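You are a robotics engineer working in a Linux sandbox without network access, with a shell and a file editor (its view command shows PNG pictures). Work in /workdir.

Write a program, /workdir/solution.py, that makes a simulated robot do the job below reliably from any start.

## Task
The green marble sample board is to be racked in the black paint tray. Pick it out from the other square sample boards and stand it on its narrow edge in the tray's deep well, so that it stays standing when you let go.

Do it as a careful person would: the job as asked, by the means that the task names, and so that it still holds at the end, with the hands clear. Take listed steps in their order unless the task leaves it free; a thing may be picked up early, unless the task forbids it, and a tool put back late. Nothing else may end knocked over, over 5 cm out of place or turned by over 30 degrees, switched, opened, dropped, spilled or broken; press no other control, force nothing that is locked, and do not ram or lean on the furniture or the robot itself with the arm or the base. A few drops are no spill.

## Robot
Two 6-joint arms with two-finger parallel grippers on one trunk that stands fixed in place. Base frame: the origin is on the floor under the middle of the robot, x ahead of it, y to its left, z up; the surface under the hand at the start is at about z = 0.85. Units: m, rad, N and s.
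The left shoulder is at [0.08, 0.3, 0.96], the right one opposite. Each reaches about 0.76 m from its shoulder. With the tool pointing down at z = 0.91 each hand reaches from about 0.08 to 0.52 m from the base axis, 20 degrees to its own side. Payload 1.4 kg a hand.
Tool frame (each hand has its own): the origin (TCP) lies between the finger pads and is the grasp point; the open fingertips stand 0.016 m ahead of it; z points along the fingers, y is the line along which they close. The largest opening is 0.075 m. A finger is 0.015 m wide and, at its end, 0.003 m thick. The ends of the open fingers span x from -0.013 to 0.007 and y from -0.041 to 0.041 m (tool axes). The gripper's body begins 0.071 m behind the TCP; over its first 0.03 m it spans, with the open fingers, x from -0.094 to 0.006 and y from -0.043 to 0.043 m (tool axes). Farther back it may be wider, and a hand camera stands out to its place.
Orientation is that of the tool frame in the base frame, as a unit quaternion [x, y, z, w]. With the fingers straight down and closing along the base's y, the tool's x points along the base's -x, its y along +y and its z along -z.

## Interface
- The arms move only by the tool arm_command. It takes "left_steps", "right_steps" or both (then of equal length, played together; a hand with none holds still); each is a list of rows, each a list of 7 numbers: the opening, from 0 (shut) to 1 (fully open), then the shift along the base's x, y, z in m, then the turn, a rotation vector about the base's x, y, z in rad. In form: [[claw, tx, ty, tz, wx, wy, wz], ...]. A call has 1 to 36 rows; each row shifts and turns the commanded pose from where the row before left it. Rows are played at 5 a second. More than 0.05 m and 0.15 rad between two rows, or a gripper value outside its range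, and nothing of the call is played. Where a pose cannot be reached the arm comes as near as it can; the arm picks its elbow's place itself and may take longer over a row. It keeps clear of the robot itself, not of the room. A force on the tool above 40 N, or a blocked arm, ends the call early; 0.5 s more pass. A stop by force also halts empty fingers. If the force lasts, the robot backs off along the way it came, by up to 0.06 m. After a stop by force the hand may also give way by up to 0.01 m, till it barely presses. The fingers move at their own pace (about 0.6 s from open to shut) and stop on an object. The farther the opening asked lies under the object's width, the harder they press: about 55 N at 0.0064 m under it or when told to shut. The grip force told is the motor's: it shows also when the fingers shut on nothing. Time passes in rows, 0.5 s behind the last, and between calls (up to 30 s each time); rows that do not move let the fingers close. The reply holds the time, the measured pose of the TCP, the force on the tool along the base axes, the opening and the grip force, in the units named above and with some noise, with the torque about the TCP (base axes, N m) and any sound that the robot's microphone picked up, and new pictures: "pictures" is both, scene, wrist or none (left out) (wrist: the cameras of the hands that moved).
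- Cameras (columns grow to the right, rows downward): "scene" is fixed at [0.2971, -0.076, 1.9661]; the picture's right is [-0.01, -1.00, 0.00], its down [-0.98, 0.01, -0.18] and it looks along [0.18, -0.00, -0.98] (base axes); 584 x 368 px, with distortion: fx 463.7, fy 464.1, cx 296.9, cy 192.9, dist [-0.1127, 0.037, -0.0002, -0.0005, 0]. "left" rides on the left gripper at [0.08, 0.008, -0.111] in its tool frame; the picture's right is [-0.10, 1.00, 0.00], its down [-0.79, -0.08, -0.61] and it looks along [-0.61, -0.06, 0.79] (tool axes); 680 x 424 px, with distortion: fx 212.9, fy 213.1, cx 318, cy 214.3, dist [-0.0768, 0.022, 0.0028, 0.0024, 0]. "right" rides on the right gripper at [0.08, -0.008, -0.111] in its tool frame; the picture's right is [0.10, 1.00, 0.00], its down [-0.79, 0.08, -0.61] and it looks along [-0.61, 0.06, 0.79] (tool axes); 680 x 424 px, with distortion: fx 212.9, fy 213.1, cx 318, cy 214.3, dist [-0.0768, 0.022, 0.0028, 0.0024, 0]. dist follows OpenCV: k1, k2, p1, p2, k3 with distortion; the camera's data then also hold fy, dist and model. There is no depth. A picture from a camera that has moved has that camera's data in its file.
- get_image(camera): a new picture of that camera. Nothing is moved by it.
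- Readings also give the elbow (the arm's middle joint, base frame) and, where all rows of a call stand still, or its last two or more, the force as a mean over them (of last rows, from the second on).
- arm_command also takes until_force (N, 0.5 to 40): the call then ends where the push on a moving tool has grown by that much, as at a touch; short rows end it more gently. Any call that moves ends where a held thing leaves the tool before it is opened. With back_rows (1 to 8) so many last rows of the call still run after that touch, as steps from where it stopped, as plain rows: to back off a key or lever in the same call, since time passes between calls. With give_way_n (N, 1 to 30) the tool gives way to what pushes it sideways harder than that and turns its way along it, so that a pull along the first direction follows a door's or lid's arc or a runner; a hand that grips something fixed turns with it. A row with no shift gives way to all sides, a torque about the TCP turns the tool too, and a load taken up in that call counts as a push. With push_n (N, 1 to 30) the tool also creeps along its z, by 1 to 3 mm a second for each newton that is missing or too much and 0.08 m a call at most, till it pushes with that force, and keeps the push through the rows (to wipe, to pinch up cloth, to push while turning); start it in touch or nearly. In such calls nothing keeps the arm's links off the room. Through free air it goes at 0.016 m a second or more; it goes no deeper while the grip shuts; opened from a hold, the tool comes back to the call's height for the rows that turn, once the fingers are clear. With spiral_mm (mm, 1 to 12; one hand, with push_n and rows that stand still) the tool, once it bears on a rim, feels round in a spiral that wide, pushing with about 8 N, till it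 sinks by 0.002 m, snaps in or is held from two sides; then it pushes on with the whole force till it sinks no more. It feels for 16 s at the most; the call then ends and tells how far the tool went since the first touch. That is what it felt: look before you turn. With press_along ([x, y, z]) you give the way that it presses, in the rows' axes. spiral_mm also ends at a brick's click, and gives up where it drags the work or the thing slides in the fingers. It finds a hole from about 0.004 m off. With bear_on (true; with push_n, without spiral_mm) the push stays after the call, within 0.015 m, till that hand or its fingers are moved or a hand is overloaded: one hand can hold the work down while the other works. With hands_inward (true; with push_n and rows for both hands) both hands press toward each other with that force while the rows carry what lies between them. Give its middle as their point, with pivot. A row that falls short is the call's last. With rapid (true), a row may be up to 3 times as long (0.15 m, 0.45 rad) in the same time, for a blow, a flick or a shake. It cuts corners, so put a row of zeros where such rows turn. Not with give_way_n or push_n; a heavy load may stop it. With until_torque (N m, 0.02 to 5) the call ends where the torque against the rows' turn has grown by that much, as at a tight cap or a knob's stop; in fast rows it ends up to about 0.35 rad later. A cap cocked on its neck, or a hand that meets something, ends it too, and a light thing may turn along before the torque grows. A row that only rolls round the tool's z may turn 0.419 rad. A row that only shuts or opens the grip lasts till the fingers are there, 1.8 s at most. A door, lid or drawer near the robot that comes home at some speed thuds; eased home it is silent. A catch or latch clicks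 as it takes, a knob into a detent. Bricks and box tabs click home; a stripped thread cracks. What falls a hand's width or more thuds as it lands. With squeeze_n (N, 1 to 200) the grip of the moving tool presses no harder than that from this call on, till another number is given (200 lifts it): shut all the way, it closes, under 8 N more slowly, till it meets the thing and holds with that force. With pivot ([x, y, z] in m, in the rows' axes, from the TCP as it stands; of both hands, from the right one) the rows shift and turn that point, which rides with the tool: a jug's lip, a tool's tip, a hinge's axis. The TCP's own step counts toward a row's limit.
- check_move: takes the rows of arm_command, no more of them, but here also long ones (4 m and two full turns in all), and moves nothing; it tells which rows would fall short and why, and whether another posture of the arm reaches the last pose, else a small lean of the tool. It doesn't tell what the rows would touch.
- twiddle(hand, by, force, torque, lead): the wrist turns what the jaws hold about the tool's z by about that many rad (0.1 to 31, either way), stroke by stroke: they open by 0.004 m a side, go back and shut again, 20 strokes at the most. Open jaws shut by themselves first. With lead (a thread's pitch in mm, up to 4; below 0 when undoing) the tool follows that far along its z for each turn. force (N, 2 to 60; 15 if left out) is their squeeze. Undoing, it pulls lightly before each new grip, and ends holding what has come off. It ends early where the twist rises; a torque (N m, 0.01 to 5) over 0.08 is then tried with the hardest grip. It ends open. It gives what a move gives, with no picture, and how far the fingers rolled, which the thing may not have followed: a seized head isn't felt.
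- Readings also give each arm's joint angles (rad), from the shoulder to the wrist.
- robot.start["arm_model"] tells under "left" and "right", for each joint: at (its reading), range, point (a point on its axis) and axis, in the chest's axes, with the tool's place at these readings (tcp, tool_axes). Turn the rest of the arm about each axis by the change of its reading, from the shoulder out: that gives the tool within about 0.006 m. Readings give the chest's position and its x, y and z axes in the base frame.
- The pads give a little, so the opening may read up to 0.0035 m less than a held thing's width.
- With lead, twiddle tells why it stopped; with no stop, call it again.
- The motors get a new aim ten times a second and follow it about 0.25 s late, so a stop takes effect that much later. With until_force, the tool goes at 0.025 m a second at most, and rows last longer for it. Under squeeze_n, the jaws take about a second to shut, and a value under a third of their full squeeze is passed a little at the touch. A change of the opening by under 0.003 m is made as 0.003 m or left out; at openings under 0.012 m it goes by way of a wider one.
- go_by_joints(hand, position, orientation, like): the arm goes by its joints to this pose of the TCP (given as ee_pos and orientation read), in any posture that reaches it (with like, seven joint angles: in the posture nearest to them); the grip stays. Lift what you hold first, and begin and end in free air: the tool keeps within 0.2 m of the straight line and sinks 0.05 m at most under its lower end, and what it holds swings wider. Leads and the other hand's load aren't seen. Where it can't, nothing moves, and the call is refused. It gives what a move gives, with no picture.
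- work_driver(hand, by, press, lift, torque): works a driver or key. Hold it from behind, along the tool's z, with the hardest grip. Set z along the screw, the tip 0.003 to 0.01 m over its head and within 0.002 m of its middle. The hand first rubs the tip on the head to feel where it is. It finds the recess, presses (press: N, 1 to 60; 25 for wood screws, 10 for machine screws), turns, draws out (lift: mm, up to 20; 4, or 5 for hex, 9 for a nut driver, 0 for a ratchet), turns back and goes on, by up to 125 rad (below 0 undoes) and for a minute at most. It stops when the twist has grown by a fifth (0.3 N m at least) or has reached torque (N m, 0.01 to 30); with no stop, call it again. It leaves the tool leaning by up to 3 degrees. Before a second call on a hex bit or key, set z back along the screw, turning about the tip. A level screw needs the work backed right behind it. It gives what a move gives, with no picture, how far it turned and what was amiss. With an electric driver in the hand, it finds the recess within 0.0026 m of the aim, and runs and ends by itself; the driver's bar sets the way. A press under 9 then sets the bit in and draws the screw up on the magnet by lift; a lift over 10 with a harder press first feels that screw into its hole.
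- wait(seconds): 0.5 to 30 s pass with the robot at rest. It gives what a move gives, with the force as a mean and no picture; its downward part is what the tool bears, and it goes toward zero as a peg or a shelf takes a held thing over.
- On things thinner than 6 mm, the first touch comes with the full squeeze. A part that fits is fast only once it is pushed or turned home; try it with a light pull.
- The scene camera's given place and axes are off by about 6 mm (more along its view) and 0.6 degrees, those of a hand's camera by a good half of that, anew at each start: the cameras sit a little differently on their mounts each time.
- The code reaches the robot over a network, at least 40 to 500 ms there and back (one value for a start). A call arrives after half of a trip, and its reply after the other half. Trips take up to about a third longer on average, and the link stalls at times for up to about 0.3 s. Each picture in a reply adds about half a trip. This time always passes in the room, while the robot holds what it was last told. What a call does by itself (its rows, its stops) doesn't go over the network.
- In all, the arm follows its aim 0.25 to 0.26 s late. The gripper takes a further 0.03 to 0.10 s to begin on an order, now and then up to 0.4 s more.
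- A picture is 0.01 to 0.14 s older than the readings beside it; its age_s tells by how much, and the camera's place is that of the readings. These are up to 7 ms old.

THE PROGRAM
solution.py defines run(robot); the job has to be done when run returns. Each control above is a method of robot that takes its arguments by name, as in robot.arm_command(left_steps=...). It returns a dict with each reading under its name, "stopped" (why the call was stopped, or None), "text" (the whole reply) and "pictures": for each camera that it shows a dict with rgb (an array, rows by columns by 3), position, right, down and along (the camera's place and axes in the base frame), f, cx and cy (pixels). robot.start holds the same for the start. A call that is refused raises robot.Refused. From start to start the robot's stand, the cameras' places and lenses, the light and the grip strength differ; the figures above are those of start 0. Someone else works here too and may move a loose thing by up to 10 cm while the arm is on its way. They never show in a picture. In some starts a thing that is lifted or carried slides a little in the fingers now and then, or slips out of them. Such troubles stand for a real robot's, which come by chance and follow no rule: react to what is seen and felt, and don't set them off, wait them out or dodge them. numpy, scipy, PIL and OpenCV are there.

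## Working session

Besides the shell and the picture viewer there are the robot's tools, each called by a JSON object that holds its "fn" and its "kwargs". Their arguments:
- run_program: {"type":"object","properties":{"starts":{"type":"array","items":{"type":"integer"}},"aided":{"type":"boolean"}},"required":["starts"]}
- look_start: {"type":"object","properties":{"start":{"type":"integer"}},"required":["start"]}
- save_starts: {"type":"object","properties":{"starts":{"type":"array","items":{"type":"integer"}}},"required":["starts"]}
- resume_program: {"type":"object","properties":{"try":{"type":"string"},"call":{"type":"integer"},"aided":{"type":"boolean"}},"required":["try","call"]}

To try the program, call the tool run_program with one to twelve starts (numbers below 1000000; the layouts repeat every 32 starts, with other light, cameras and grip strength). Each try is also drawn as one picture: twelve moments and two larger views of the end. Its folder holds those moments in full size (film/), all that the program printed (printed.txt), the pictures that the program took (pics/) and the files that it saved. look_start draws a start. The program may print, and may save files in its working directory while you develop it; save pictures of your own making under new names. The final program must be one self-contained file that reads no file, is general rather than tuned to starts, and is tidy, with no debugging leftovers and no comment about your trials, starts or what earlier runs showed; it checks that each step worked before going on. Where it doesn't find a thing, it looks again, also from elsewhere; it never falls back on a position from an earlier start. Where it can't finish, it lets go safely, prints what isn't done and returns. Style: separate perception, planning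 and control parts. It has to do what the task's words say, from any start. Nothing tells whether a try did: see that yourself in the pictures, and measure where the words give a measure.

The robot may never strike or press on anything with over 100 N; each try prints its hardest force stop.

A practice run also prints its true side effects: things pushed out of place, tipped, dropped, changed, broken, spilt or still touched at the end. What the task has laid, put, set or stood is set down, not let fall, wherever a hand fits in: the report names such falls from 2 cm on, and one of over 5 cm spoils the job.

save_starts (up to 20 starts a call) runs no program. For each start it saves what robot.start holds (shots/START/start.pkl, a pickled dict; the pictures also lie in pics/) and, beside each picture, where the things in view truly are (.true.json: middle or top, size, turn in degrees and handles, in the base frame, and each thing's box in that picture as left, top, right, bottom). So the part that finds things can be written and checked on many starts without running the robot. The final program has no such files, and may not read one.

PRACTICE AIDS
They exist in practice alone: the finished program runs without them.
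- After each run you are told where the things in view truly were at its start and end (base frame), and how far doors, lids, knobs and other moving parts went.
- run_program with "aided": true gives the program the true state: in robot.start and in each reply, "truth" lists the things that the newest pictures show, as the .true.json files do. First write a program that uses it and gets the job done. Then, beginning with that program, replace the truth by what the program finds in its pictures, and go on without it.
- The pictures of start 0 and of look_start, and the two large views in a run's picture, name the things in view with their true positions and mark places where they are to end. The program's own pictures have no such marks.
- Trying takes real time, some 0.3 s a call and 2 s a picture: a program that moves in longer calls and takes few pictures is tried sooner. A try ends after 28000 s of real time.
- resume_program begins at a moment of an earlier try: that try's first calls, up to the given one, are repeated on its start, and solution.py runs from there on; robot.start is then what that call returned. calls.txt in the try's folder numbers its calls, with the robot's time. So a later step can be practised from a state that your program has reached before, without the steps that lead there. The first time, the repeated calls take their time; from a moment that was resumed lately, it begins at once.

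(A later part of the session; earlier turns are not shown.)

```bash
cd /workdir; cat dev/p3_control.py
```

```text
# ======================================================================================
# Control
# ======================================================================================

ATTEMPTS = 6
LONGEST_CALL = 36


class Setback(Exception):
    """A step has not worked."""


class Link:
    """The robot and its latest reply."""

    def __init__(self, robot):
        self.robot, self.reading = robot, robot.start

    def play(self, side, rows, **options):
        """Play rows of one hand; False where the arm could not reach them all."""
        for first in range(0, len(rows), LONGEST_CALL):
            steps = {side + "_steps": rows[first:first + LONGEST_CALL]}
            try:
                self.reading = self.robot.arm_command(**steps, **options)
            except self.robot.Refused as refusal:
                raise Setback(f"a move was refused ({refusal})") from refusal
            if self.reading["stopped"]:
                raise Setback(f"a move was {self.reading['stopped']}")
            if any("out of reach" in key for key in self.reading):
                return False
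        return True

    def view(self, camera):
        return View(self.robot.get_image(camera=camera)["pictures"][camera])


class Hand:
    """One hand.  Its moves are reckoned from the measured pose, which takes up the arm's sag."""

    def __init__(self, link, side):
        self.link, self.side = link, side
        self.arm = Kinematics(link.reading, side)
        self.claw = 1.0

    @property
    def pose(self):
        turn = Rotation.from_quat(self.link.reading[self.side + "_orientation"]).as_rotvec()
        return pose(self.link.reading[self.side + "_ee_pos"], turn)

    @property
    def opening(self):
        return self.link.reading[self.side + "_gripper_width"]

    @property
    def holds_board(self):
        return self.claw == 0 and abs(self.opening - THICKNESS) < 0.006

    def is_at(self, target, reach, angle):
        shift, turn = difference(self.pose, target)
        return length(shift) < reach and length(turn) < angle

    def follow(self, waypoints, pace=0.025, **options):
        """Move through the waypoints with at most `pace` metres in a row."""
        rows = []
        for start, end in zip([self.pose, *waypoints], waypoints):
            shift, turn = difference(start, end)
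            count = int(max(length(shift), length(turn) / 5) / pace) + 1
            rows += [[self.claw, *(shift / count).tolist(), *(turn / count).tolist()]] * count
        return self.link.play(self.side, rows, **options)

    def settle(self, target, pace=0.01, moves=3):
        """Move to a pose and make good what the joints' friction leaves over."""
        for _ in range(moves):
            if self.is_at(target, 0.0015, 0.012) or not self.follow([target], pace):
                return

    def steer(self, aim, look, reach, angle):
        """Move to where aim() says, look, and go on until the hand is seen to be there."""
        for _ in range(4):
            self.settle(aim())
            look()
            if self.is_at(aim(), reach, angle):
                return

    def travel(self, target, bench):
        """Take the empty hand to a pose, above the things on the bench if they are known."""
        path = joint_path(self.arm, self.pose, target)
        if bench is not None:
            path = made_clear(self.arm, bench, path, hand_skin(self.opening), with_board=True)
        self.follow([*path, target], 0.03)
        if not self.is_at(target, 0.04, 0.2):
            raise Setback("the arm did not get to its place")

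    def back_out(self, distance):
        self.follow([self.pose @ pose([0, 0, -distance])], 0.012)

    def set_opening(self, *openings):
        claws = [opening / FULL_OPENING for opening in openings]
        self.claw = claws[-1]
        self.link.play(self.side, [[claw, 0, 0, 0, 0, 0, 0] for claw in claws])

    def open_by_degrees(self, opening):
        """Let go so slowly that the board comes to rest while the fingers still guide it."""
        gaps = (0.003, 0.003, 0.003, 0.007, 0.007, 0.012, 0.012, 0.02, 0.035)
        self.set_opening(*(THICKNESS + gap for gap in gaps), opening)

    def view(self):
        """The picture of this hand's camera, with the gripper left out."""
        view = self.link.view(self.side)
        view.hide_gripper(self.pose, self.opening)
        return view


class Scene:
    """What is known of the bench, and the looks that keep it up to date.

    The arm's readings drift against the room by centimetres and degrees, so the bench is
    kept twice: `overhead` as found from afar, `bench` as the working hand last saw it."""

    def __init__(self, link, hands):
        self.link, self.hands = link, hands
        self.overhead = None
        self.bench = None
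        self.drift = np.zeros(3), np.zeros(3)
        self.grasp = None
        self.has_fallen = False
        self.tray_home = None

    def overhead_view(self):
        view = self.link.view("scene")
        for hand in self.hands:
            view.hide(place(hand.pose, hand_skin(hand.opening)), 4)
        return view

    def survey(self):
        """Find the tray and the board, with the hands' cameras too if need be; True if found."""
        view = self.overhead_view()
        known = self.overhead or Bench(find_table(view), None, None)
        tray = board = None
        for look, spread in [(lambda: view, LEVEL), *((hand.view, ROUGHLY) for hand in self.hands)]:
            view = look()
            if tray is None:
                tray = find_tray(view, spread, known.tray)
            if board is None and tray is not None and known.board is not None:
                board = find_standing_board(view, tray)
            if board is None:
                board = find_lying_board(view, spread, self.has_fallen)
            if tray is not None and board is not None:
                self.overhead = Bench(known.table, tray, board, known.others)
                return True
        return False

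    def look_for_changes(self, with_board):
        """Take in what has been moved meanwhile, as far as the arms leave it in view."""
        view = self.overhead_view()
        tray = find_tray(view, LEVEL, self.overhead.tray)
        board = find_lying_board(view, LEVEL, self.has_fallen) if with_board else None
        if tray is not None:
            self.overhead.tray = tray
        if board is not None:
            self.overhead.board = board

    def note_fall(self):
        self.grasp, self.has_fallen = None, True
        if self.tray_home is None:
            self.tray_home = self.overhead.tray

    def tray_is_astray(self):
        """Whether the falling board has shoved the tray from its place."""
        return (self.tray_home is not None
                and length(difference(self.overhead.tray, self.tray_home)[0]) > 0.03)

    def at_board(self):
        """The bench as the hand is likely to find it at the board."""
        return self.overhead.aligned(self.overhead.board, advanced(self.overhead.board, *self.drift))

    def at_well(self):
        """The bench as the hand is likely to find it at the well: only the height's drift holds."""
        return self.overhead.aligned(np.eye(4), pose(self.drift[0] * UP))

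    def align_with_board(self, board):
        self.drift = difference(self.overhead.board, board)
        self.bench = self.at_board()

    def see_board(self, hand, spreads, supports=None):
        view = hand.view()
        board = locate(view, board_outline, self.bench.board, spreads, 60)
        if board is None:
            raise Setback("the hand's camera did not find the green board")
        self.align_with_board(board)
        if supports:
            supports.add_view(view, board, self.bench.table)
            self.overhead.others = [self.overhead.board @ frame for frame in supports.frames]
            self.bench = self.at_board()

    def see_fallen_board(self, hand):
        """How the board lies is seen from the hand, where it lies from overhead."""
        board = locate_fallen(hand.view(), self.bench.board, self.bench.table)
        if board is None:
            raise Setback("the hand's camera did not find the fallen board")
        guess = rested(self.overhead.table @ inverse(self.bench.table) @ board)
        found = locate(self.overhead_view(), board_outline, guess, (2 * LEVEL,), 50)
        self.overhead.board = guess if found is None else found
        self.align_with_board(board)

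    def see_grasp(self, hand):
        """Check that the board is held, and how; gives the view without it and the gripper."""
        if not hand.holds_board:
            raise Setback("the board is not in the fingers")
        view, tool = self.link.view(hand.side), hand.pose
        board = locate(view, board_outline, tool @ inverse(self.grasp), (IN_HAND, 2 * IN_HAND), 40)
        if board is None:
            raise Setback("the board was not seen in the fingers")
        self.grasp = inverse(board) @ tool
        view.hide_gripper(tool, hand.opening)
        view.hide(place(board, box_corners(BOARD_HALF)))
        return view

    def see_tray(self, view, spreads):
        """Align the bench with the tray in a view of the hand's camera; True if it was found."""
        tray = locate(view, tray_outline, self.bench.tray, spreads, 50)
        if tray is not None:
            self.bench = self.bench.aligned(self.bench.tray, tray)
        return tray is not None

    def held_in_tray(self, hand):
        """The pose of the held board in the tray's frame."""
        return inverse(self.bench.tray) @ hand.pose @ inverse(self.grasp)


class Job:
    """The steps of the job, each checked before the next begins."""

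    def __init__(self, robot):
        link = Link(robot)
        self.hands = [Hand(link, side) for side in ("left", "right")]
        self.scene = Scene(link, self.hands)
        self.hand = None
        self.taken_at = None

    def attempt(self, number):
        """Do the job from whatever state an earlier attempt has left."""
        scene = self.scene
        if not (self.hand and self.hand.holds_board):
            self.withdraw()
            self.look_over_bench()
            standing = is_racked(inverse(scene.overhead.tray) @ scene.overhead.board)
            if standing and not scene.has_fallen:
                return
            self.grip(self.approach_standing() if standing else self.approach_lying())
            self.lift()
        least_back = min(0.03 * number, 0.09)
        self.carry(least_back)
        if scene.tray_is_astray():
            self.push_tray_home()
            self.carry(least_back)
        self.release(self.lower())
        self.confirm()

    def give_up(self):
        """Leave the board lying and the hands clear, as far as that can be done."""
        for step in (self.put_back, self.withdraw):
            try:
                step()
            except Setback as setback:
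                print(f"While letting go, {setback}.")

    # The steps

    def withdraw(self):
        """Let go of whatever the fingers touch and draw them clear of it."""
        if self.scene.grasp is not None:
            self.scene.note_fall()
        for hand in [self.hand] if self.hand else self.hands:
            if hand.claw == 0 and hand.opening > THICKNESS / 2:
                hand.open_by_degrees(FULL_OPENING)
            hand.back_out(0.09)

    def look_over_bench(self):
        """Find the things, from another place if need be, and choose the hand nearer the tray."""
        for number in range(len(LOOKOUTS)):
            for hand in self.hands:
                hand.travel(plan_lookout(hand.arm, number), self.scene.overhead)
            if self.scene.survey():
                tray = self.scene.overhead.tray[:3, 3]
                self.hand = min(self.hands, key=lambda hand: length(hand.arm.shoulder - tray))
                return
        raise Setback("the tray or the green board was not found")

    def choose_pick(self, bench, near=None):
        pick = plan_pick(self.hand.arm, bench, self.scene.at_well().tray, near)
        if pick is None:
            raise Setback("no edge of the green board can be gripped")
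        return pick

    def choose_stand(self, tray):
        """How to stand the board; if the well is out of reach with this grip, it goes back."""
        leans = np.radians([0, 5, -5, 10, -10])
        stands, merit = best_stands(self.hand.arm, tray, self.scene.grasp[None], leans)
        if not np.isfinite(merit[0]):
            self.put_back()
            raise Setback("the well is out of reach with this grip")
        return stands[0]

    def go_to_board(self):
        """Bring the hand's camera before the board; gives the pick that seems likely from afar."""
        hand, scene = self.hand, self.scene
        hand.set_opening(PICK_OPENING)
        for _ in range(3):
            bench = scene.overhead
            before = bench.board
            pick = self.choose_pick(Bench(bench.table, bench.tray, before))
            hand.travel(plan_board_look(hand.arm, bench, pick, 0.09), bench)
            scene.look_for_changes(with_board=True)
            if length(difference(before, bench.board)[0]) < 0.015:
                break
        scene.bench = scene.at_board()
        return pick

    def pick_of_fallen(self):
        """A pick on the fallen board; if it offers none, it is drawn to the table's edge."""
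        hand, scene = self.hand, self.scene
        scene.see_fallen_board(hand)
        pick = plan_pick(hand.arm, scene.bench, scene.at_well().tray)
        if pick is not None and pick.depth > LEAST_DEPTH + 0.005:
            return pick
        self.draw_to_edge()
        raise Setback("the fallen board had to be drawn to the table's edge first")

    def draw_to_edge(self):
        hand, scene = self.hand, self.scene
        path = plan_drag(hand.arm, scene.overhead)
        if path is None:
            raise Setback("the fallen board can be neither gripped nor drawn to the edge")
        hand.set_opening(DRAG_OPENING)
        hand.travel(shifted(path[0], 0.08 * UP), scene.bench)
        scene.see_board(hand, (ROUGHLY, 1.5 * ROUGHLY))
        path = shifted(path, scene.drift[0])
        hand.settle(shifted(path[0], 0.015 * UP))
        hand.follow([shifted(path[0], -0.015 * UP)], 0.004)
        for end in (path[1], path[2], path[2]):
            level = shifted(end, (hand.pose - end)[2, 3] * UP)
            hand.follow([level], 0.008, push_n=8, press_along=[0, 0, -1])
        hand.follow([shifted(hand.pose, 0.05 * UP)], 0.012)

    def approach_lying(self):
        """Look at the board and under it from ever closer, and choose the pick."""
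        hand, scene = self.hand, self.scene
        pick = self.go_to_board()
        if scene.has_fallen:
            supports, pick = None, self.pick_of_fallen()
        else:
            supports = Supports()
            scene.see_board(hand, (ROUGHLY, 1.5 * ROUGHLY), supports)
        for _ in range(3):
            above, low = (plan_board_look(hand.arm, scene.bench, pick, rise) for rise in (0.07, 0.025))
            if not hand.is_at(above, 0.06, 0.6):
                hand.travel(above, scene.bench)
            hand.follow([above, low], 0.015)
            scene.see_board(hand, (CLOSELY, ROUGHLY), supports)
            pick = self.choose_pick(scene.bench, pick)
            if hand.is_at(scene.bench.board @ pick.short_by(STAND_OFF), 0.09, 1.0):
                return pick
        raise Setback("no way to grip the green board held good on a closer look")

    def approach_standing(self):
        """Come to a board that has slipped into the well upright, to set it down anew."""
        hand, scene = self.hand, self.scene
        hand.set_opening(PICK_OPENING)
        scene.bench = scene.at_well()
        pick = plan_top_pick(hand.arm, scene.bench.board)
        hand.travel(hand.arm.nearest(scene.bench.board @ pick.grasp @ pose([[0, 0, -0.12]]))[0], scene.bench)
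        scene.see_board(hand, (ROUGHLY, 1.5 * ROUGHLY))
        return pick

    def grip(self, pick):
        hand, scene = self.hand, self.scene

        def look():
            scene.see_board(hand, (CLOSELY, ROUGHLY))

        def short_by(gap):
            return scene.bench.board @ pick.short_by(gap)

        hand.follow([shifted(short_by(STAND_OFF), 0.02 * UP), short_by(0.025)], 0.012)
        look()
        hand.steer(lambda: short_by(0.008), look, 0.003, 0.03)
        if not hand.is_at(short_by(0.008), 0.007, 0.07):
            raise Setback("the fingers could not be brought into line with the board")
        hand.settle(scene.bench.board @ pick.grasp, 0.006, moves=2)
        look()
        grasp = inverse(scene.bench.board) @ hand.pose
        if grip_depth(grasp) < LEAST_DEPTH - 0.004:
            raise Setback("the fingers did not get far enough round the board")
        open_at = hand.pose
        hand.set_opening(0, 0)
        if not hand.holds_board:
            raise Setback("the fingers did not close on the board")
        scene.grasp, self.taken_at = pinched(grasp), (open_at, hand.pose)

    def lift(self):
        """Raise the board; the first move goes farther, as the arm sags under the load."""
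        hand = self.hand
        target = shifted(hand.pose, CLEARANCE * UP)
        hand.follow([shifted(target, CLEARANCE * UP)], 0.012)
        hand.settle(target, moves=1)
        self.scene.see_grasp(hand)

    def carry_along(self, path):
        """Take the board along a path in parts, so that the changing sag is made good."""
        hand, scene = self.hand, self.scene
        skin = np.vstack([hand_skin(THICKNESS), board_skin(scene.grasp)])
        path = made_clear(hand.arm, scene.bench, path, skin, with_board=False)
        for part in np.array_split(path, 3):
            hand.follow(list(part))

    def carry(self, least_back):
        """Bring the board upright to where the hand's camera sees the well, and find it there."""
        hand, scene = self.hand, self.scene
        for _ in range(3):
            scene.look_for_changes(with_board=False)
            scene.bench = scene.at_well()
            stand = self.choose_stand(scene.bench.tray)
            target = plan_tray_look(hand.arm, scene.bench.tray, stand, scene.grasp, least_back)
            if hand.is_at(target, 0.04, 0.3):
                break
            self.carry_along(carry_path(hand.pose, target, scene.grasp))
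        view = scene.see_grasp(hand)
        if not scene.see_tray(view, (ROUGHLY, 1.5 * ROUGHLY)):
            elsewhere = find_tray(view, ROUGHLY, scene.overhead.tray)
            if elsewhere is not None:
                scene.overhead.tray = elsewhere
            raise Setback("the tray is not where it was last seen")

    def look_at_well(self):
        hand, scene = self.hand, self.scene
        found = scene.see_tray(scene.see_grasp(hand), (CLOSELY, ROUGHLY))
        if not found and foot_height(scene.held_in_tray(hand)) > 0.025:
            raise Setback("the hand's camera lost sight of the tray")

    def above(self, stand, rise):
        """The tool's pose that holds the board this far above a stand."""
        return self.scene.bench.tray @ shifted(stand, rise * UP) @ self.scene.grasp

    def enter_well(self):
        """Bring the board to just above the well's floor; gives the stand that is aimed at."""
        hand, scene = self.hand, self.scene
        stand = self.choose_stand(scene.bench.tray)
        hover = plan_hover(hand.arm, scene.bench.tray, stand, scene.grasp)
        hand.follow([hover, self.above(stand, 0.055)], 0.012)
        self.look_at_well()
        hand.steer(lambda: self.above(stand, 0.015), self.look_at_well, 0.006, 0.045)
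        return stand

    def push_tray_home(self):
        """Push the tray back to where it stood, with the board against the well's wall."""
        hand, scene = self.hand, self.scene
        start = self.above(self.enter_well(), 0.015)
        way, stroke = plan_shove(scene.overhead.tray, scene.tray_home)
        hand.settle(shifted(start, stroke), 0.008, moves=2)
        hand.follow([shifted(start, way)], 0.012)
        scene.overhead.tray = shifted(scene.overhead.tray, way)

    def lower(self):
        """Set the board on the well's floor; gives the stand that was aimed at."""
        hand, scene = self.hand, self.scene
        stand = self.enter_well()
        for rise in (-0.012, -0.003, -0.003):
            hand.follow([self.above(stand, rise)], 0.004)
            self.look_at_well()
            board = scene.held_in_tray(hand)
            if foot_height(board) < 0.005 and will_stand(board):
                break
        if foot_height(board) > 0.01 or not will_stand(board):
            raise Setback("the board did not come down upright on the well's floor")
        return stand

    def release(self, stand):
        hand, scene = self.hand, self.scene
        away = plan_tray_look(hand.arm, scene.bench.tray, stand, scene.grasp, 0.1)
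        scene.bench.board = hand.pose @ inverse(scene.grasp)
        hand.open_by_degrees(FULL_OPENING)
        scene.grasp, scene.has_fallen = None, False
        hand.back_out(0.05)
        hand.follow([away], 0.012)

    def confirm(self):
        """See, with the hand clear, that the board stands in the well by itself."""
        scene = self.scene
        view = self.hand.view()
        board = locate(view, board_outline, scene.bench.board, (CLOSELY, ROUGHLY), 50)
        if board is not None:
            view.hide(place(board, box_corners(BOARD_HALF)))
            scene.see_tray(view, (CLOSELY, ROUGHLY))
        if board is None or not is_racked(inverse(scene.bench.tray) @ board):
            raise Setback("the board was not seen standing in the well")

    def put_back(self):
        """Lay the held board down where it was taken from."""
        hand, scene = self.hand, self.scene
        if not (hand and hand.holds_board):
            return
        open_at, shut_at = self.taken_at
        scene.bench = scene.at_well()
        self.carry_along(carry_path(shut_at, hand.pose, scene.grasp)[::-1])
        hand.settle(shifted(shut_at, 0.015 * UP))
        hand.follow([shifted(shut_at, -0.01 * UP)], 0.004)
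        hand.open_by_degrees(PICK_OPENING)
        scene.grasp = None
        hand.settle(open_at, 0.004)


def run(robot):
    job = Job(robot)
    for number in range(ATTEMPTS):
        try:
            job.attempt(number)
        except Setback as setback:
            print(f"Attempt {number + 1}: {setback}.")
        else:
            print("Done: the green board stands on its edge in the tray's well.")
            return
    job.give_up()
    print("Not done: the green board has not been stood in the tray's well.")
```

```bash
cd /workdir; cat dev/p2_planning.py
```

```text
# ======================================================================================
# Planning
# ======================================================================================

PICK_OPENING = 0.06
DRAG_OPENING = 0.04
OVERHANG = 0.04
UNDER_GAP = 0.005
STAND_OFF = 0.04
LEAST_DEPTH = 0.014
LEAST_EASE = 0.04
CLEARANCE = 0.03
ROOM_UNDER_EDGE = 0.05
FLAT_PINCH = pose_from_axes([0, 0, 0], [0, -1, 0], [0, 0, -1], [1, 0, 0])
LOOKOUTS = np.array([[0.2, 0.12, 0.03], [0.22, -0.08, 0.07]])


class Kinematics:
    """One arm's joints, from the model that the robot gives at the start."""

    def __init__(self, start, side):
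        model = start["arm_model"][side]
        chest = pose_from_axes(start["chest position"], *start["chest axes"])
        used = length(np.array(model["axis"])) > 0.5
        self.axes = unit(np.array(model["axis"])[used]) @ chest[:3, :3].T
        self.points = place(chest, np.array(model["point"])[used])
        self.home = np.array(model["at"])[used]
        self.low, self.high = np.array(model["range"])[used].T
        self.tool = chest @ pose_from_axes(model["tcp"], *model["tool_axes"])
        self.shoulder = self.points[1]

    def forward(self, joints):
        """Tool poses, joint places and joint axes for a stack of joint angles."""
        frames = np.tile(np.eye(4), (len(joints), 1, 1))
        points, axes = [], []
        for angle, point, axis in zip((joints - self.home).T, self.points, self.axes):
            points.append(frames[:, :3, :3] @ point + frames[:, :3, 3])
            axes.append(frames[:, :3, :3] @ axis)
            turn = pose(turn=angle[:, None] * axis)
            frames = frames @ shifted(turn, point - turn[:, :3, :3] @ point)
        return frames @ self.tool, np.stack(points, axis=1), np.stack(axes, axis=1)

    def solve(self, tools, reserve=0.0):
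        """Joint angles that come nearest to a stack of tool poses, and what they miss by."""
        joints = np.tile(self.home, (len(tools), 1))
        for _ in range(20):
            reached, points, axes = self.forward(joints)
            shift, turn = difference(reached, tools)
            error = np.hstack([shift, 0.2 * turn])
            slopes = np.dstack([np.cross(axes, reached[:, None, :3, 3] - points), 0.2 * axes])
            step = np.linalg.solve(slopes @ slopes.swapaxes(1, 2) + 1e-4 * np.eye(len(self.home)),
                                   slopes @ error[..., None])[..., 0]
            step /= np.maximum(np.abs(step).max(axis=1, keepdims=True) / 0.4, 1)
            joints = np.clip(joints + step, self.low + reserve, self.high - reserve)
        return joints, length(error)

    def nearest(self, tools):
        """The poses nearest to these that the arm reaches with some room to spare."""
        return self.forward(self.solve(tools, reserve=0.08)[0])[0]

    def ease(self, tools):
        """The room that the arm has left at these poses, in rad; below 0 out of reach.

        It counts the joints' limits and the wrist's height over the robot's chest plate."""
        joints, miss = self.solve(tools.reshape(-1, 4, 4))
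        limits = np.minimum(joints - self.low, self.high - joints).min(axis=1)
        wrist = self.forward(joints)[1][:, 3] - self.shoulder
        plate = 5 * np.maximum(wrist[:, 0] - 0.12, wrist[:, 2] + 0.055)
        return (np.minimum(limits, plate) - 20 * miss).reshape(tools.shape[:-2])


class Bench:
    """Where the table top, the tray, the green board and the boards under it are."""

    def __init__(self, table, tray, board, others=()):
        self.table, self.tray, self.board, self.others = table, tray, board, list(others)

    def aligned(self, known, seen):
        """All of it moved together, so that a known pose falls on the one now seen."""
        drift = seen @ inverse(known)
        return Bench(drift @ self.table, drift @ self.tray, drift @ self.board,
                     [drift @ other for other in self.others])

    def clearance(self, points, with_board=False):
        """For each set of points, the least distance from the things on the bench."""
        inward, _, height = np.moveaxis(place(inverse(self.table), points), -1, 0)
        gaps = [np.maximum(height, np.minimum(-inward - 0.008, height + ROOM_UNDER_EDGE)),
                tray_distance(self.tray, points)]
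        for board in self.others + [self.board] * with_board:
            gaps.append(box_distance(place(inverse(board), points), BOARD_HALF))
        return np.min(gaps, axis=(0, -1))


def tray_distance(tray, points):
    """Distance of points from the tray, taken as solid up to its rim."""
    return box_distance(place(inverse(tray), points), np.append(TRAY_HALF, TRAY_HEIGHT))


def hand_skin(opening):
    """Points on the gripper's body, its wrist, camera and fingers, in the tool frame."""
    parts = [box_corners([0.05, 0.046, 0.02]) + [-0.044, 0, -0.091],
             box_corners([0.035, 0.035, 0.025]) + [-0.044, 0, -0.17],
             box_corners([0.022, 0.025, 0.022]) + CAMERA_PLACE]
    for side in (-1, 1):
        finger = finger_points(opening, side)
        parts += [finger] + [finger[2:4] + share * (finger[4:6] - finger[2:4])
                             for share in (0.15, 0.35, 0.65)]
    return np.vstack(parts)


def board_skin(grasp):
    """Points on the rim of the held board, in the tool frame."""
    steps = np.linspace(-1, 1, 5)
    rim = [(x, y, z) for x in steps for y in steps for z in (-1, 1) if max(abs(x), abs(y)) == 1]
    return place(inverse(grasp), np.array(rim) * BOARD_HALF)


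def pinched(grasp):
    """A grasp (the tool in the board's frame) once the fingers lie flat on the faces."""
    ahead, across = unit(grasp[:3, 2] * [1, 1, 0]), np.sign(grasp[2, 1]) * UP
    return pose_from_axes(grasp[:3, 3] * [1, 1, 0], np.cross(across, ahead), across, ahead)


def grip_depth(grasp):
    """How far the fingertips reach in from the board's rim."""
    return -box_distance(place(grasp, np.array([[-0.003, 0, FINGERTIP]]))[0], BOARD_HALF[:2])


class Pick:
    """A way to take the board: the grasp, its depth, and the way out from the edge."""

    def __init__(self, grasp, depth, outward):
        self.grasp, self.depth, self.outward = grasp, depth, outward

    def __getitem__(self, index):
        return Pick(self.grasp[index], self.depth[index], self.outward[index])

    def short_by(self, gap):
        """The tool in the board's frame with the fingertips this far before the edge."""
        return shifted(self.grasp, (self.depth + gap)[..., None] * self.outward)


def all_picks(face_up):
    """Pinches with one finger under an edge; the last axis runs from deep to shallow."""
    depths = np.arange(0.044, LEAST_DEPTH - 1e-6, -0.003)
    edge, roll, offset, yaw, pitch, depth = combinations(
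        np.arange(4) * np.pi / 2, (0, np.pi), np.linspace(-0.048, 0.048, 9),
        np.radians(np.arange(-50, 51, 10)), np.radians([14, 20, 26, 32]), depths)
    under = THICKNESS / 2 + UNDER_GAP + depth * np.tan(pitch)
    lower_tip = np.column_stack([depth - HALF_SIDE, offset, -under])
    tip_to_tool = np.cos(roll)[:, None] * [0, -PICK_OPENING / 2, 0] + [0.003, 0, -FINGERTIP]
    side = about(0, 0 if face_up else np.pi) @ about(2, edge)
    grasp = (side @ pose(lower_tip) @ about(2, yaw) @ about(1, pitch) @ FLAT_PINCH
             @ about(2, roll) @ pose(tip_to_tool))
    outward = -side[:, :3, 0]
    shape = (-1, len(depths))
    return Pick(grasp.reshape(*shape, 4, 4), depth.reshape(shape), outward.reshape(*shape, 3))


def plan_pick(arm, bench, tray, near=None):
    """The deepest pinch that is clear, in easy reach and fit for racking in a tray, or None.

    With `near`, a pick, those that are like it are preferred."""
    picks = all_picks(bench.board[2, 2] > 0)
    skin = hand_skin(PICK_OPENING)
    gaps = bench.clearance(place(bench.board @ picks.short_by(-picks.depth - 0.003), skin))
    clear = np.logical_and.accumulate(gaps[:, ::-1] > 0, axis=1).sum(axis=1)
    if not clear.any():
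        return None
    picks = picks[np.flatnonzero(clear), -clear[clear > 0]]
    tools = bench.board @ np.array([picks.grasp, picks.short_by(0), picks.short_by(STAND_OFF)])
    ease = arm.ease(tools).min(axis=0)
    room = tray_distance(bench.tray, place(tools, skin)).min(axis=(0, 2))
    facing = -picks.outward @ bench.board[0, :3]
    score = (np.minimum(picks.depth, 0.033) / 0.005 + 6 * np.minimum(ease, 0.25)
             + np.minimum(room, 0.025) / 0.02 + 1.5 * facing - 5 * np.abs(picks.grasp[:, 2, 2]))
    if near is not None:
        shift, turn = difference(picks.grasp, near.grasp)
        score -= length(shift) / 0.06 + length(turn) / 0.5
    reachable = np.flatnonzero((ease > LEAST_EASE) & (room > 0.008))
    shortlist = reachable[np.argsort(-score[reachable])[:200]]
    if not len(shortlist):
        return None
    _, merit = best_stands(arm, tray, np.array([pinched(picks.grasp[k]) for k in shortlist]))
    if not np.isfinite(merit.max()):
        return None
    return picks[shortlist[np.argmax(score[shortlist] + merit)]]


def plan_top_pick(arm, board):
    """The pinch from above, near a corner, that is easiest to reach on a standing board."""
    depth = 0.03
    edge, roll, offset, yaw = combinations(np.arange(4) * np.pi / 2, (0, np.pi), (-0.04, 0, 0.04),
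                                           np.radians(np.arange(-50, 51, 10)))
    tip = np.column_stack([np.full(len(edge), depth - HALF_SIDE), offset, np.zeros(len(edge))])
    grasp = (about(2, edge) @ pose(tip) @ about(2, yaw) @ FLAT_PINCH @ about(2, roll)
             @ pose([0.003, 0, -FINGERTIP]))
    picks = Pick(grasp, np.full(len(edge), depth), -about(2, edge)[:, :3, 0])
    tools = board @ np.array([picks.grasp, picks.short_by(STAND_OFF + 0.02)])
    usable = (picks.outward @ board[2, :3] > 0.7) & (tools[0, :, 2, 0] < 0.2)
    score = np.minimum(arm.ease(tools).min(axis=0), 0.25) - 0.1 * np.abs(yaw) - tools[0, :, 0, 3]
    return picks[np.argmax(np.where(usable, score, -np.inf))]


def plan_lane(bench):
    """The shifts, sideways and then out, that make a board overhang the table's edge.

    The lane keeps off the stack and, where it can, off the tray."""
    board = levelled(inverse(bench.table) @ bench.board, THICKNESS / 2)
    out = board[0, 3] - (HALF_SIDE - OVERHANG)
    aside = np.linspace(-0.2, 0.2, 21)
    shifts = aside[:, None, None] * [0, 1, 0] + np.linspace(0, out, 8)[:, None] * [-1, 0, 0]
    rim = place(bench.table, place(board, board_skin(np.eye(4))) + shifts[:, :, None])

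    def overlap(frame, half):
        return np.maximum(0.01 - box_distance(place(inverse(frame), rim), half).min(axis=(1, 2)), 0)

    cost = (0.15 * np.abs(aside) + overlap(bench.tray, TRAY_HALF - 0.015)
            + sum(5 * overlap(other, BOARD_HALF[:2]) for other in bench.others))
    best = np.argmin(cost)
    return np.array([[0, 0, 0], shifts[best, 0], shifts[best, -1]]) @ bench.table[:3, :3].T


def plan_drag(arm, bench):
    """Tool poses that draw the board along its lane by the fingertips on its middle, or None."""
    middle = bench.board[:3, 3] + THICKNESS / 2 * UP
    heading, slant, roll = combinations(np.linspace(-0.6, 0.6, 5), np.radians(np.arange(10, 61, 10)),
                                        (0, np.pi / 2, -np.pi / 2))
    heading += np.arctan2(*(middle - arm.shoulder)[1::-1])
    tip_to_tool = np.sin(roll)[:, None] * [0, DRAG_OPENING / 2, 0] + [0.003, 0, -FINGERTIP]
    touch = (pose(middle) @ about(2, heading) @ about(1, np.pi - slant) @ about(2, roll)
             @ pose(tip_to_tool))
    lane = plan_lane(bench)
    paths = shifted(np.repeat(touch[:, None], len(lane), axis=1), lane)
    ease = np.minimum(arm.ease(paths), arm.ease(shifted(paths, 0.06 * UP))).min(axis=1)
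    room = bench.clearance(place(paths, hand_skin(DRAG_OPENING)))
    score = 4 * np.minimum(ease, 0.2) + 30 * np.minimum(room, 0.012).sum(axis=1) - 0.3 * slant
    score[(ease < LEAST_EASE) | (room[:, 0] < 0.003)] = -np.inf
    return paths[np.argmax(score)] if np.isfinite(score.max()) else None


def plan_shove(tray, home):
    """The shift that brings a tray home, and that of a board in the well which pushes it there."""
    way = (home - tray)[:3, 3] @ tray[:3, :3] * [1, 1, 0]
    way[np.abs(way) < 0.015] = 0
    play = np.append(WELL_HALF - [HALF_SIDE, THICKNESS / 2] + 0.005, 0)
    return tray[:3, :3] @ way, tray[:3, :3] @ (way + np.sign(way) * play)


def best_stands(arm, tray, grasps, leans=(0,)):
    """For each grasp, the best pose of the board on the well's floor, and its merit.

    The poses are in the tray's frame.  A lean, within the board's own plane, sets one
    corner down first, for the sake of reach."""
    along, yaw, face, edge, lean = combinations(
        (-0.033, -0.018, 0, 0.018, 0.033), (-0.2, 0, 0.2), (-np.pi / 2, np.pi / 2),
        np.arange(4) * np.pi / 2, leans)
    middle = pose(along[:, None] * [1, 0, 0] + [0, WELL_MIDDLE, 0])
    stands = footed(middle @ about(2, yaw) @ about(0, face) @ about(2, edge + lean), WELL_FLOOR)
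    tools = tray @ stands @ grasps[:, None]
    usable = (tools[..., 2, 2] < -0.3) & (tools[..., 2, 0] < 0.2)
    usable[usable] = tray_distance(tray, place(tools[usable], hand_skin(FULL_OPENING))).min(1) > 0.01
    ease = np.full(usable.shape, -1.0)
    if usable.any():
        ease[usable] = np.minimum(arm.ease(tools[usable]), arm.ease(shifted(tools[usable], 0.04 * UP)))
    slant = np.arccos(np.clip(-tools[..., 2, 2], -1, 1))
    merit = (10 * np.minimum(ease, 0.25) - 5 * np.maximum(slant - 0.7, 0)
             - 6 * np.abs(yaw) - 20 * np.abs(along) - 25 * np.abs(lean))
    merit[ease < LEAST_EASE] = -np.inf
    return stands[np.argmax(merit, axis=1)], merit.max(axis=1)


def plan_hover(arm, tray, stand, grasp):
    """The tool's pose with the board over the well, leaning as little as the reach allows."""
    lean = np.radians([0, 7, -7, 14, -14, 21, -21, 28, -28])
    tools = tray @ footed(stand @ about(2, lean), TRAY_HEIGHT + CLEARANCE) @ grasp
    return tools[np.argmax(np.minimum(arm.ease(tools), 0.16) - 0.1 * np.abs(lean))]


def off_axis(tools, point):
    """The angle between the axis of the hand's camera and its line of sight to a point."""
    sight = unit(place(inverse(tools), point[None])[..., 0, :] - CAMERA_PLACE)
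    return np.arccos(np.clip(sight @ CAMERA_AXIS, -1, 1))


def plan_tray_look(arm, tray, stand, grasp, least_back):
    """A hover that is drawn back toward the robot until the camera has the well in view."""
    well = place(tray, np.array([[0, WELL_MIDDLE, TRAY_HEIGHT]]))[0]
    for back in np.linspace(least_back, 0.15, 5):
        hover = plan_hover(arm, shifted(tray, [-back, 0, 0]), stand, grasp)
        if off_axis(hover, well) < 0.63:
            break
    return hover


def plan_board_look(arm, bench, pick, rise):
    """A pose this far above the way into a pinch, with the hand's camera aimed at the board."""
    before = shifted(bench.board @ pick.short_by(STAND_OFF + 0.01), rise * UP)
    swing, dip = combinations(np.linspace(-0.5, 0.5, 9), (0, 0.15, 0.3))
    looks = np.tile(before, (len(dip), 1, 1))
    looks = advanced(looks, 0, dip[:, None] * unit(np.cross(UP, before[:3, 2])))
    looks = advanced(looks, 0, swing[:, None] * UP)
    astray = np.maximum(off_axis(looks, bench.board[:3, 3]) - 0.25, 0)
    room = np.minimum(bench.clearance(place(looks, hand_skin(PICK_OPENING))), 0.02)
    ease = np.minimum(arm.ease(looks), 0.15)
    return looks[np.argmax(4 * ease + 50 * room - astray - 0.1 * (np.abs(swing) + dip))]


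def plan_lookout(arm, number):
    """A pose near the robot, with the fingers down, that leaves the bench in plain view."""
    offset = LOOKOUTS[number] * [1, np.sign(arm.shoulder[1]), 1]
    return arm.nearest(shifted(about(1, np.pi), arm.shoulder + offset)[None])[0]


def joint_path(arm, start, end):
    """Tool poses between two others, along which the joints move evenly."""
    first, last = arm.solve(np.array([start, end]))[0]
    return arm.forward(np.linspace(first, last, int(np.abs(last - first).max() / 0.1) + 3))[0]


def carry_path(start, end, grasp):
    """Tool poses that take the board in from the table's edge, across, and only then upright."""
    first = start @ inverse(grasp)
    shift, turn = difference(first, end @ inverse(grasp))
    share = np.linspace(0, 1, 19)[:, None]
    shifts = shift * [1, 1, 0] * ramp(share, 0, np.array([0.3, 0.8, 1]))
    return advanced(np.tile(first, (len(share), 1, 1)), shifts, turn * ramp(share, 0.4, 1)) @ grasp


def made_clear(arm, bench, path, skin, with_board):
    """The poses of a path, brought within reach and raised until they clear the bench."""
    rises = np.arange(0, 0.16, 0.005)[:, None] * UP
    for _ in range(2):
        raised = shifted(np.repeat(path[:, None], len(rises), axis=1), rises)
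        gaps = np.minimum(bench.clearance(place(raised, skin), with_board), CLEARANCE)
        path = raised[np.arange(len(path)), np.argmax(gaps, axis=1)]
        path = arm.nearest(path)
    return path
```

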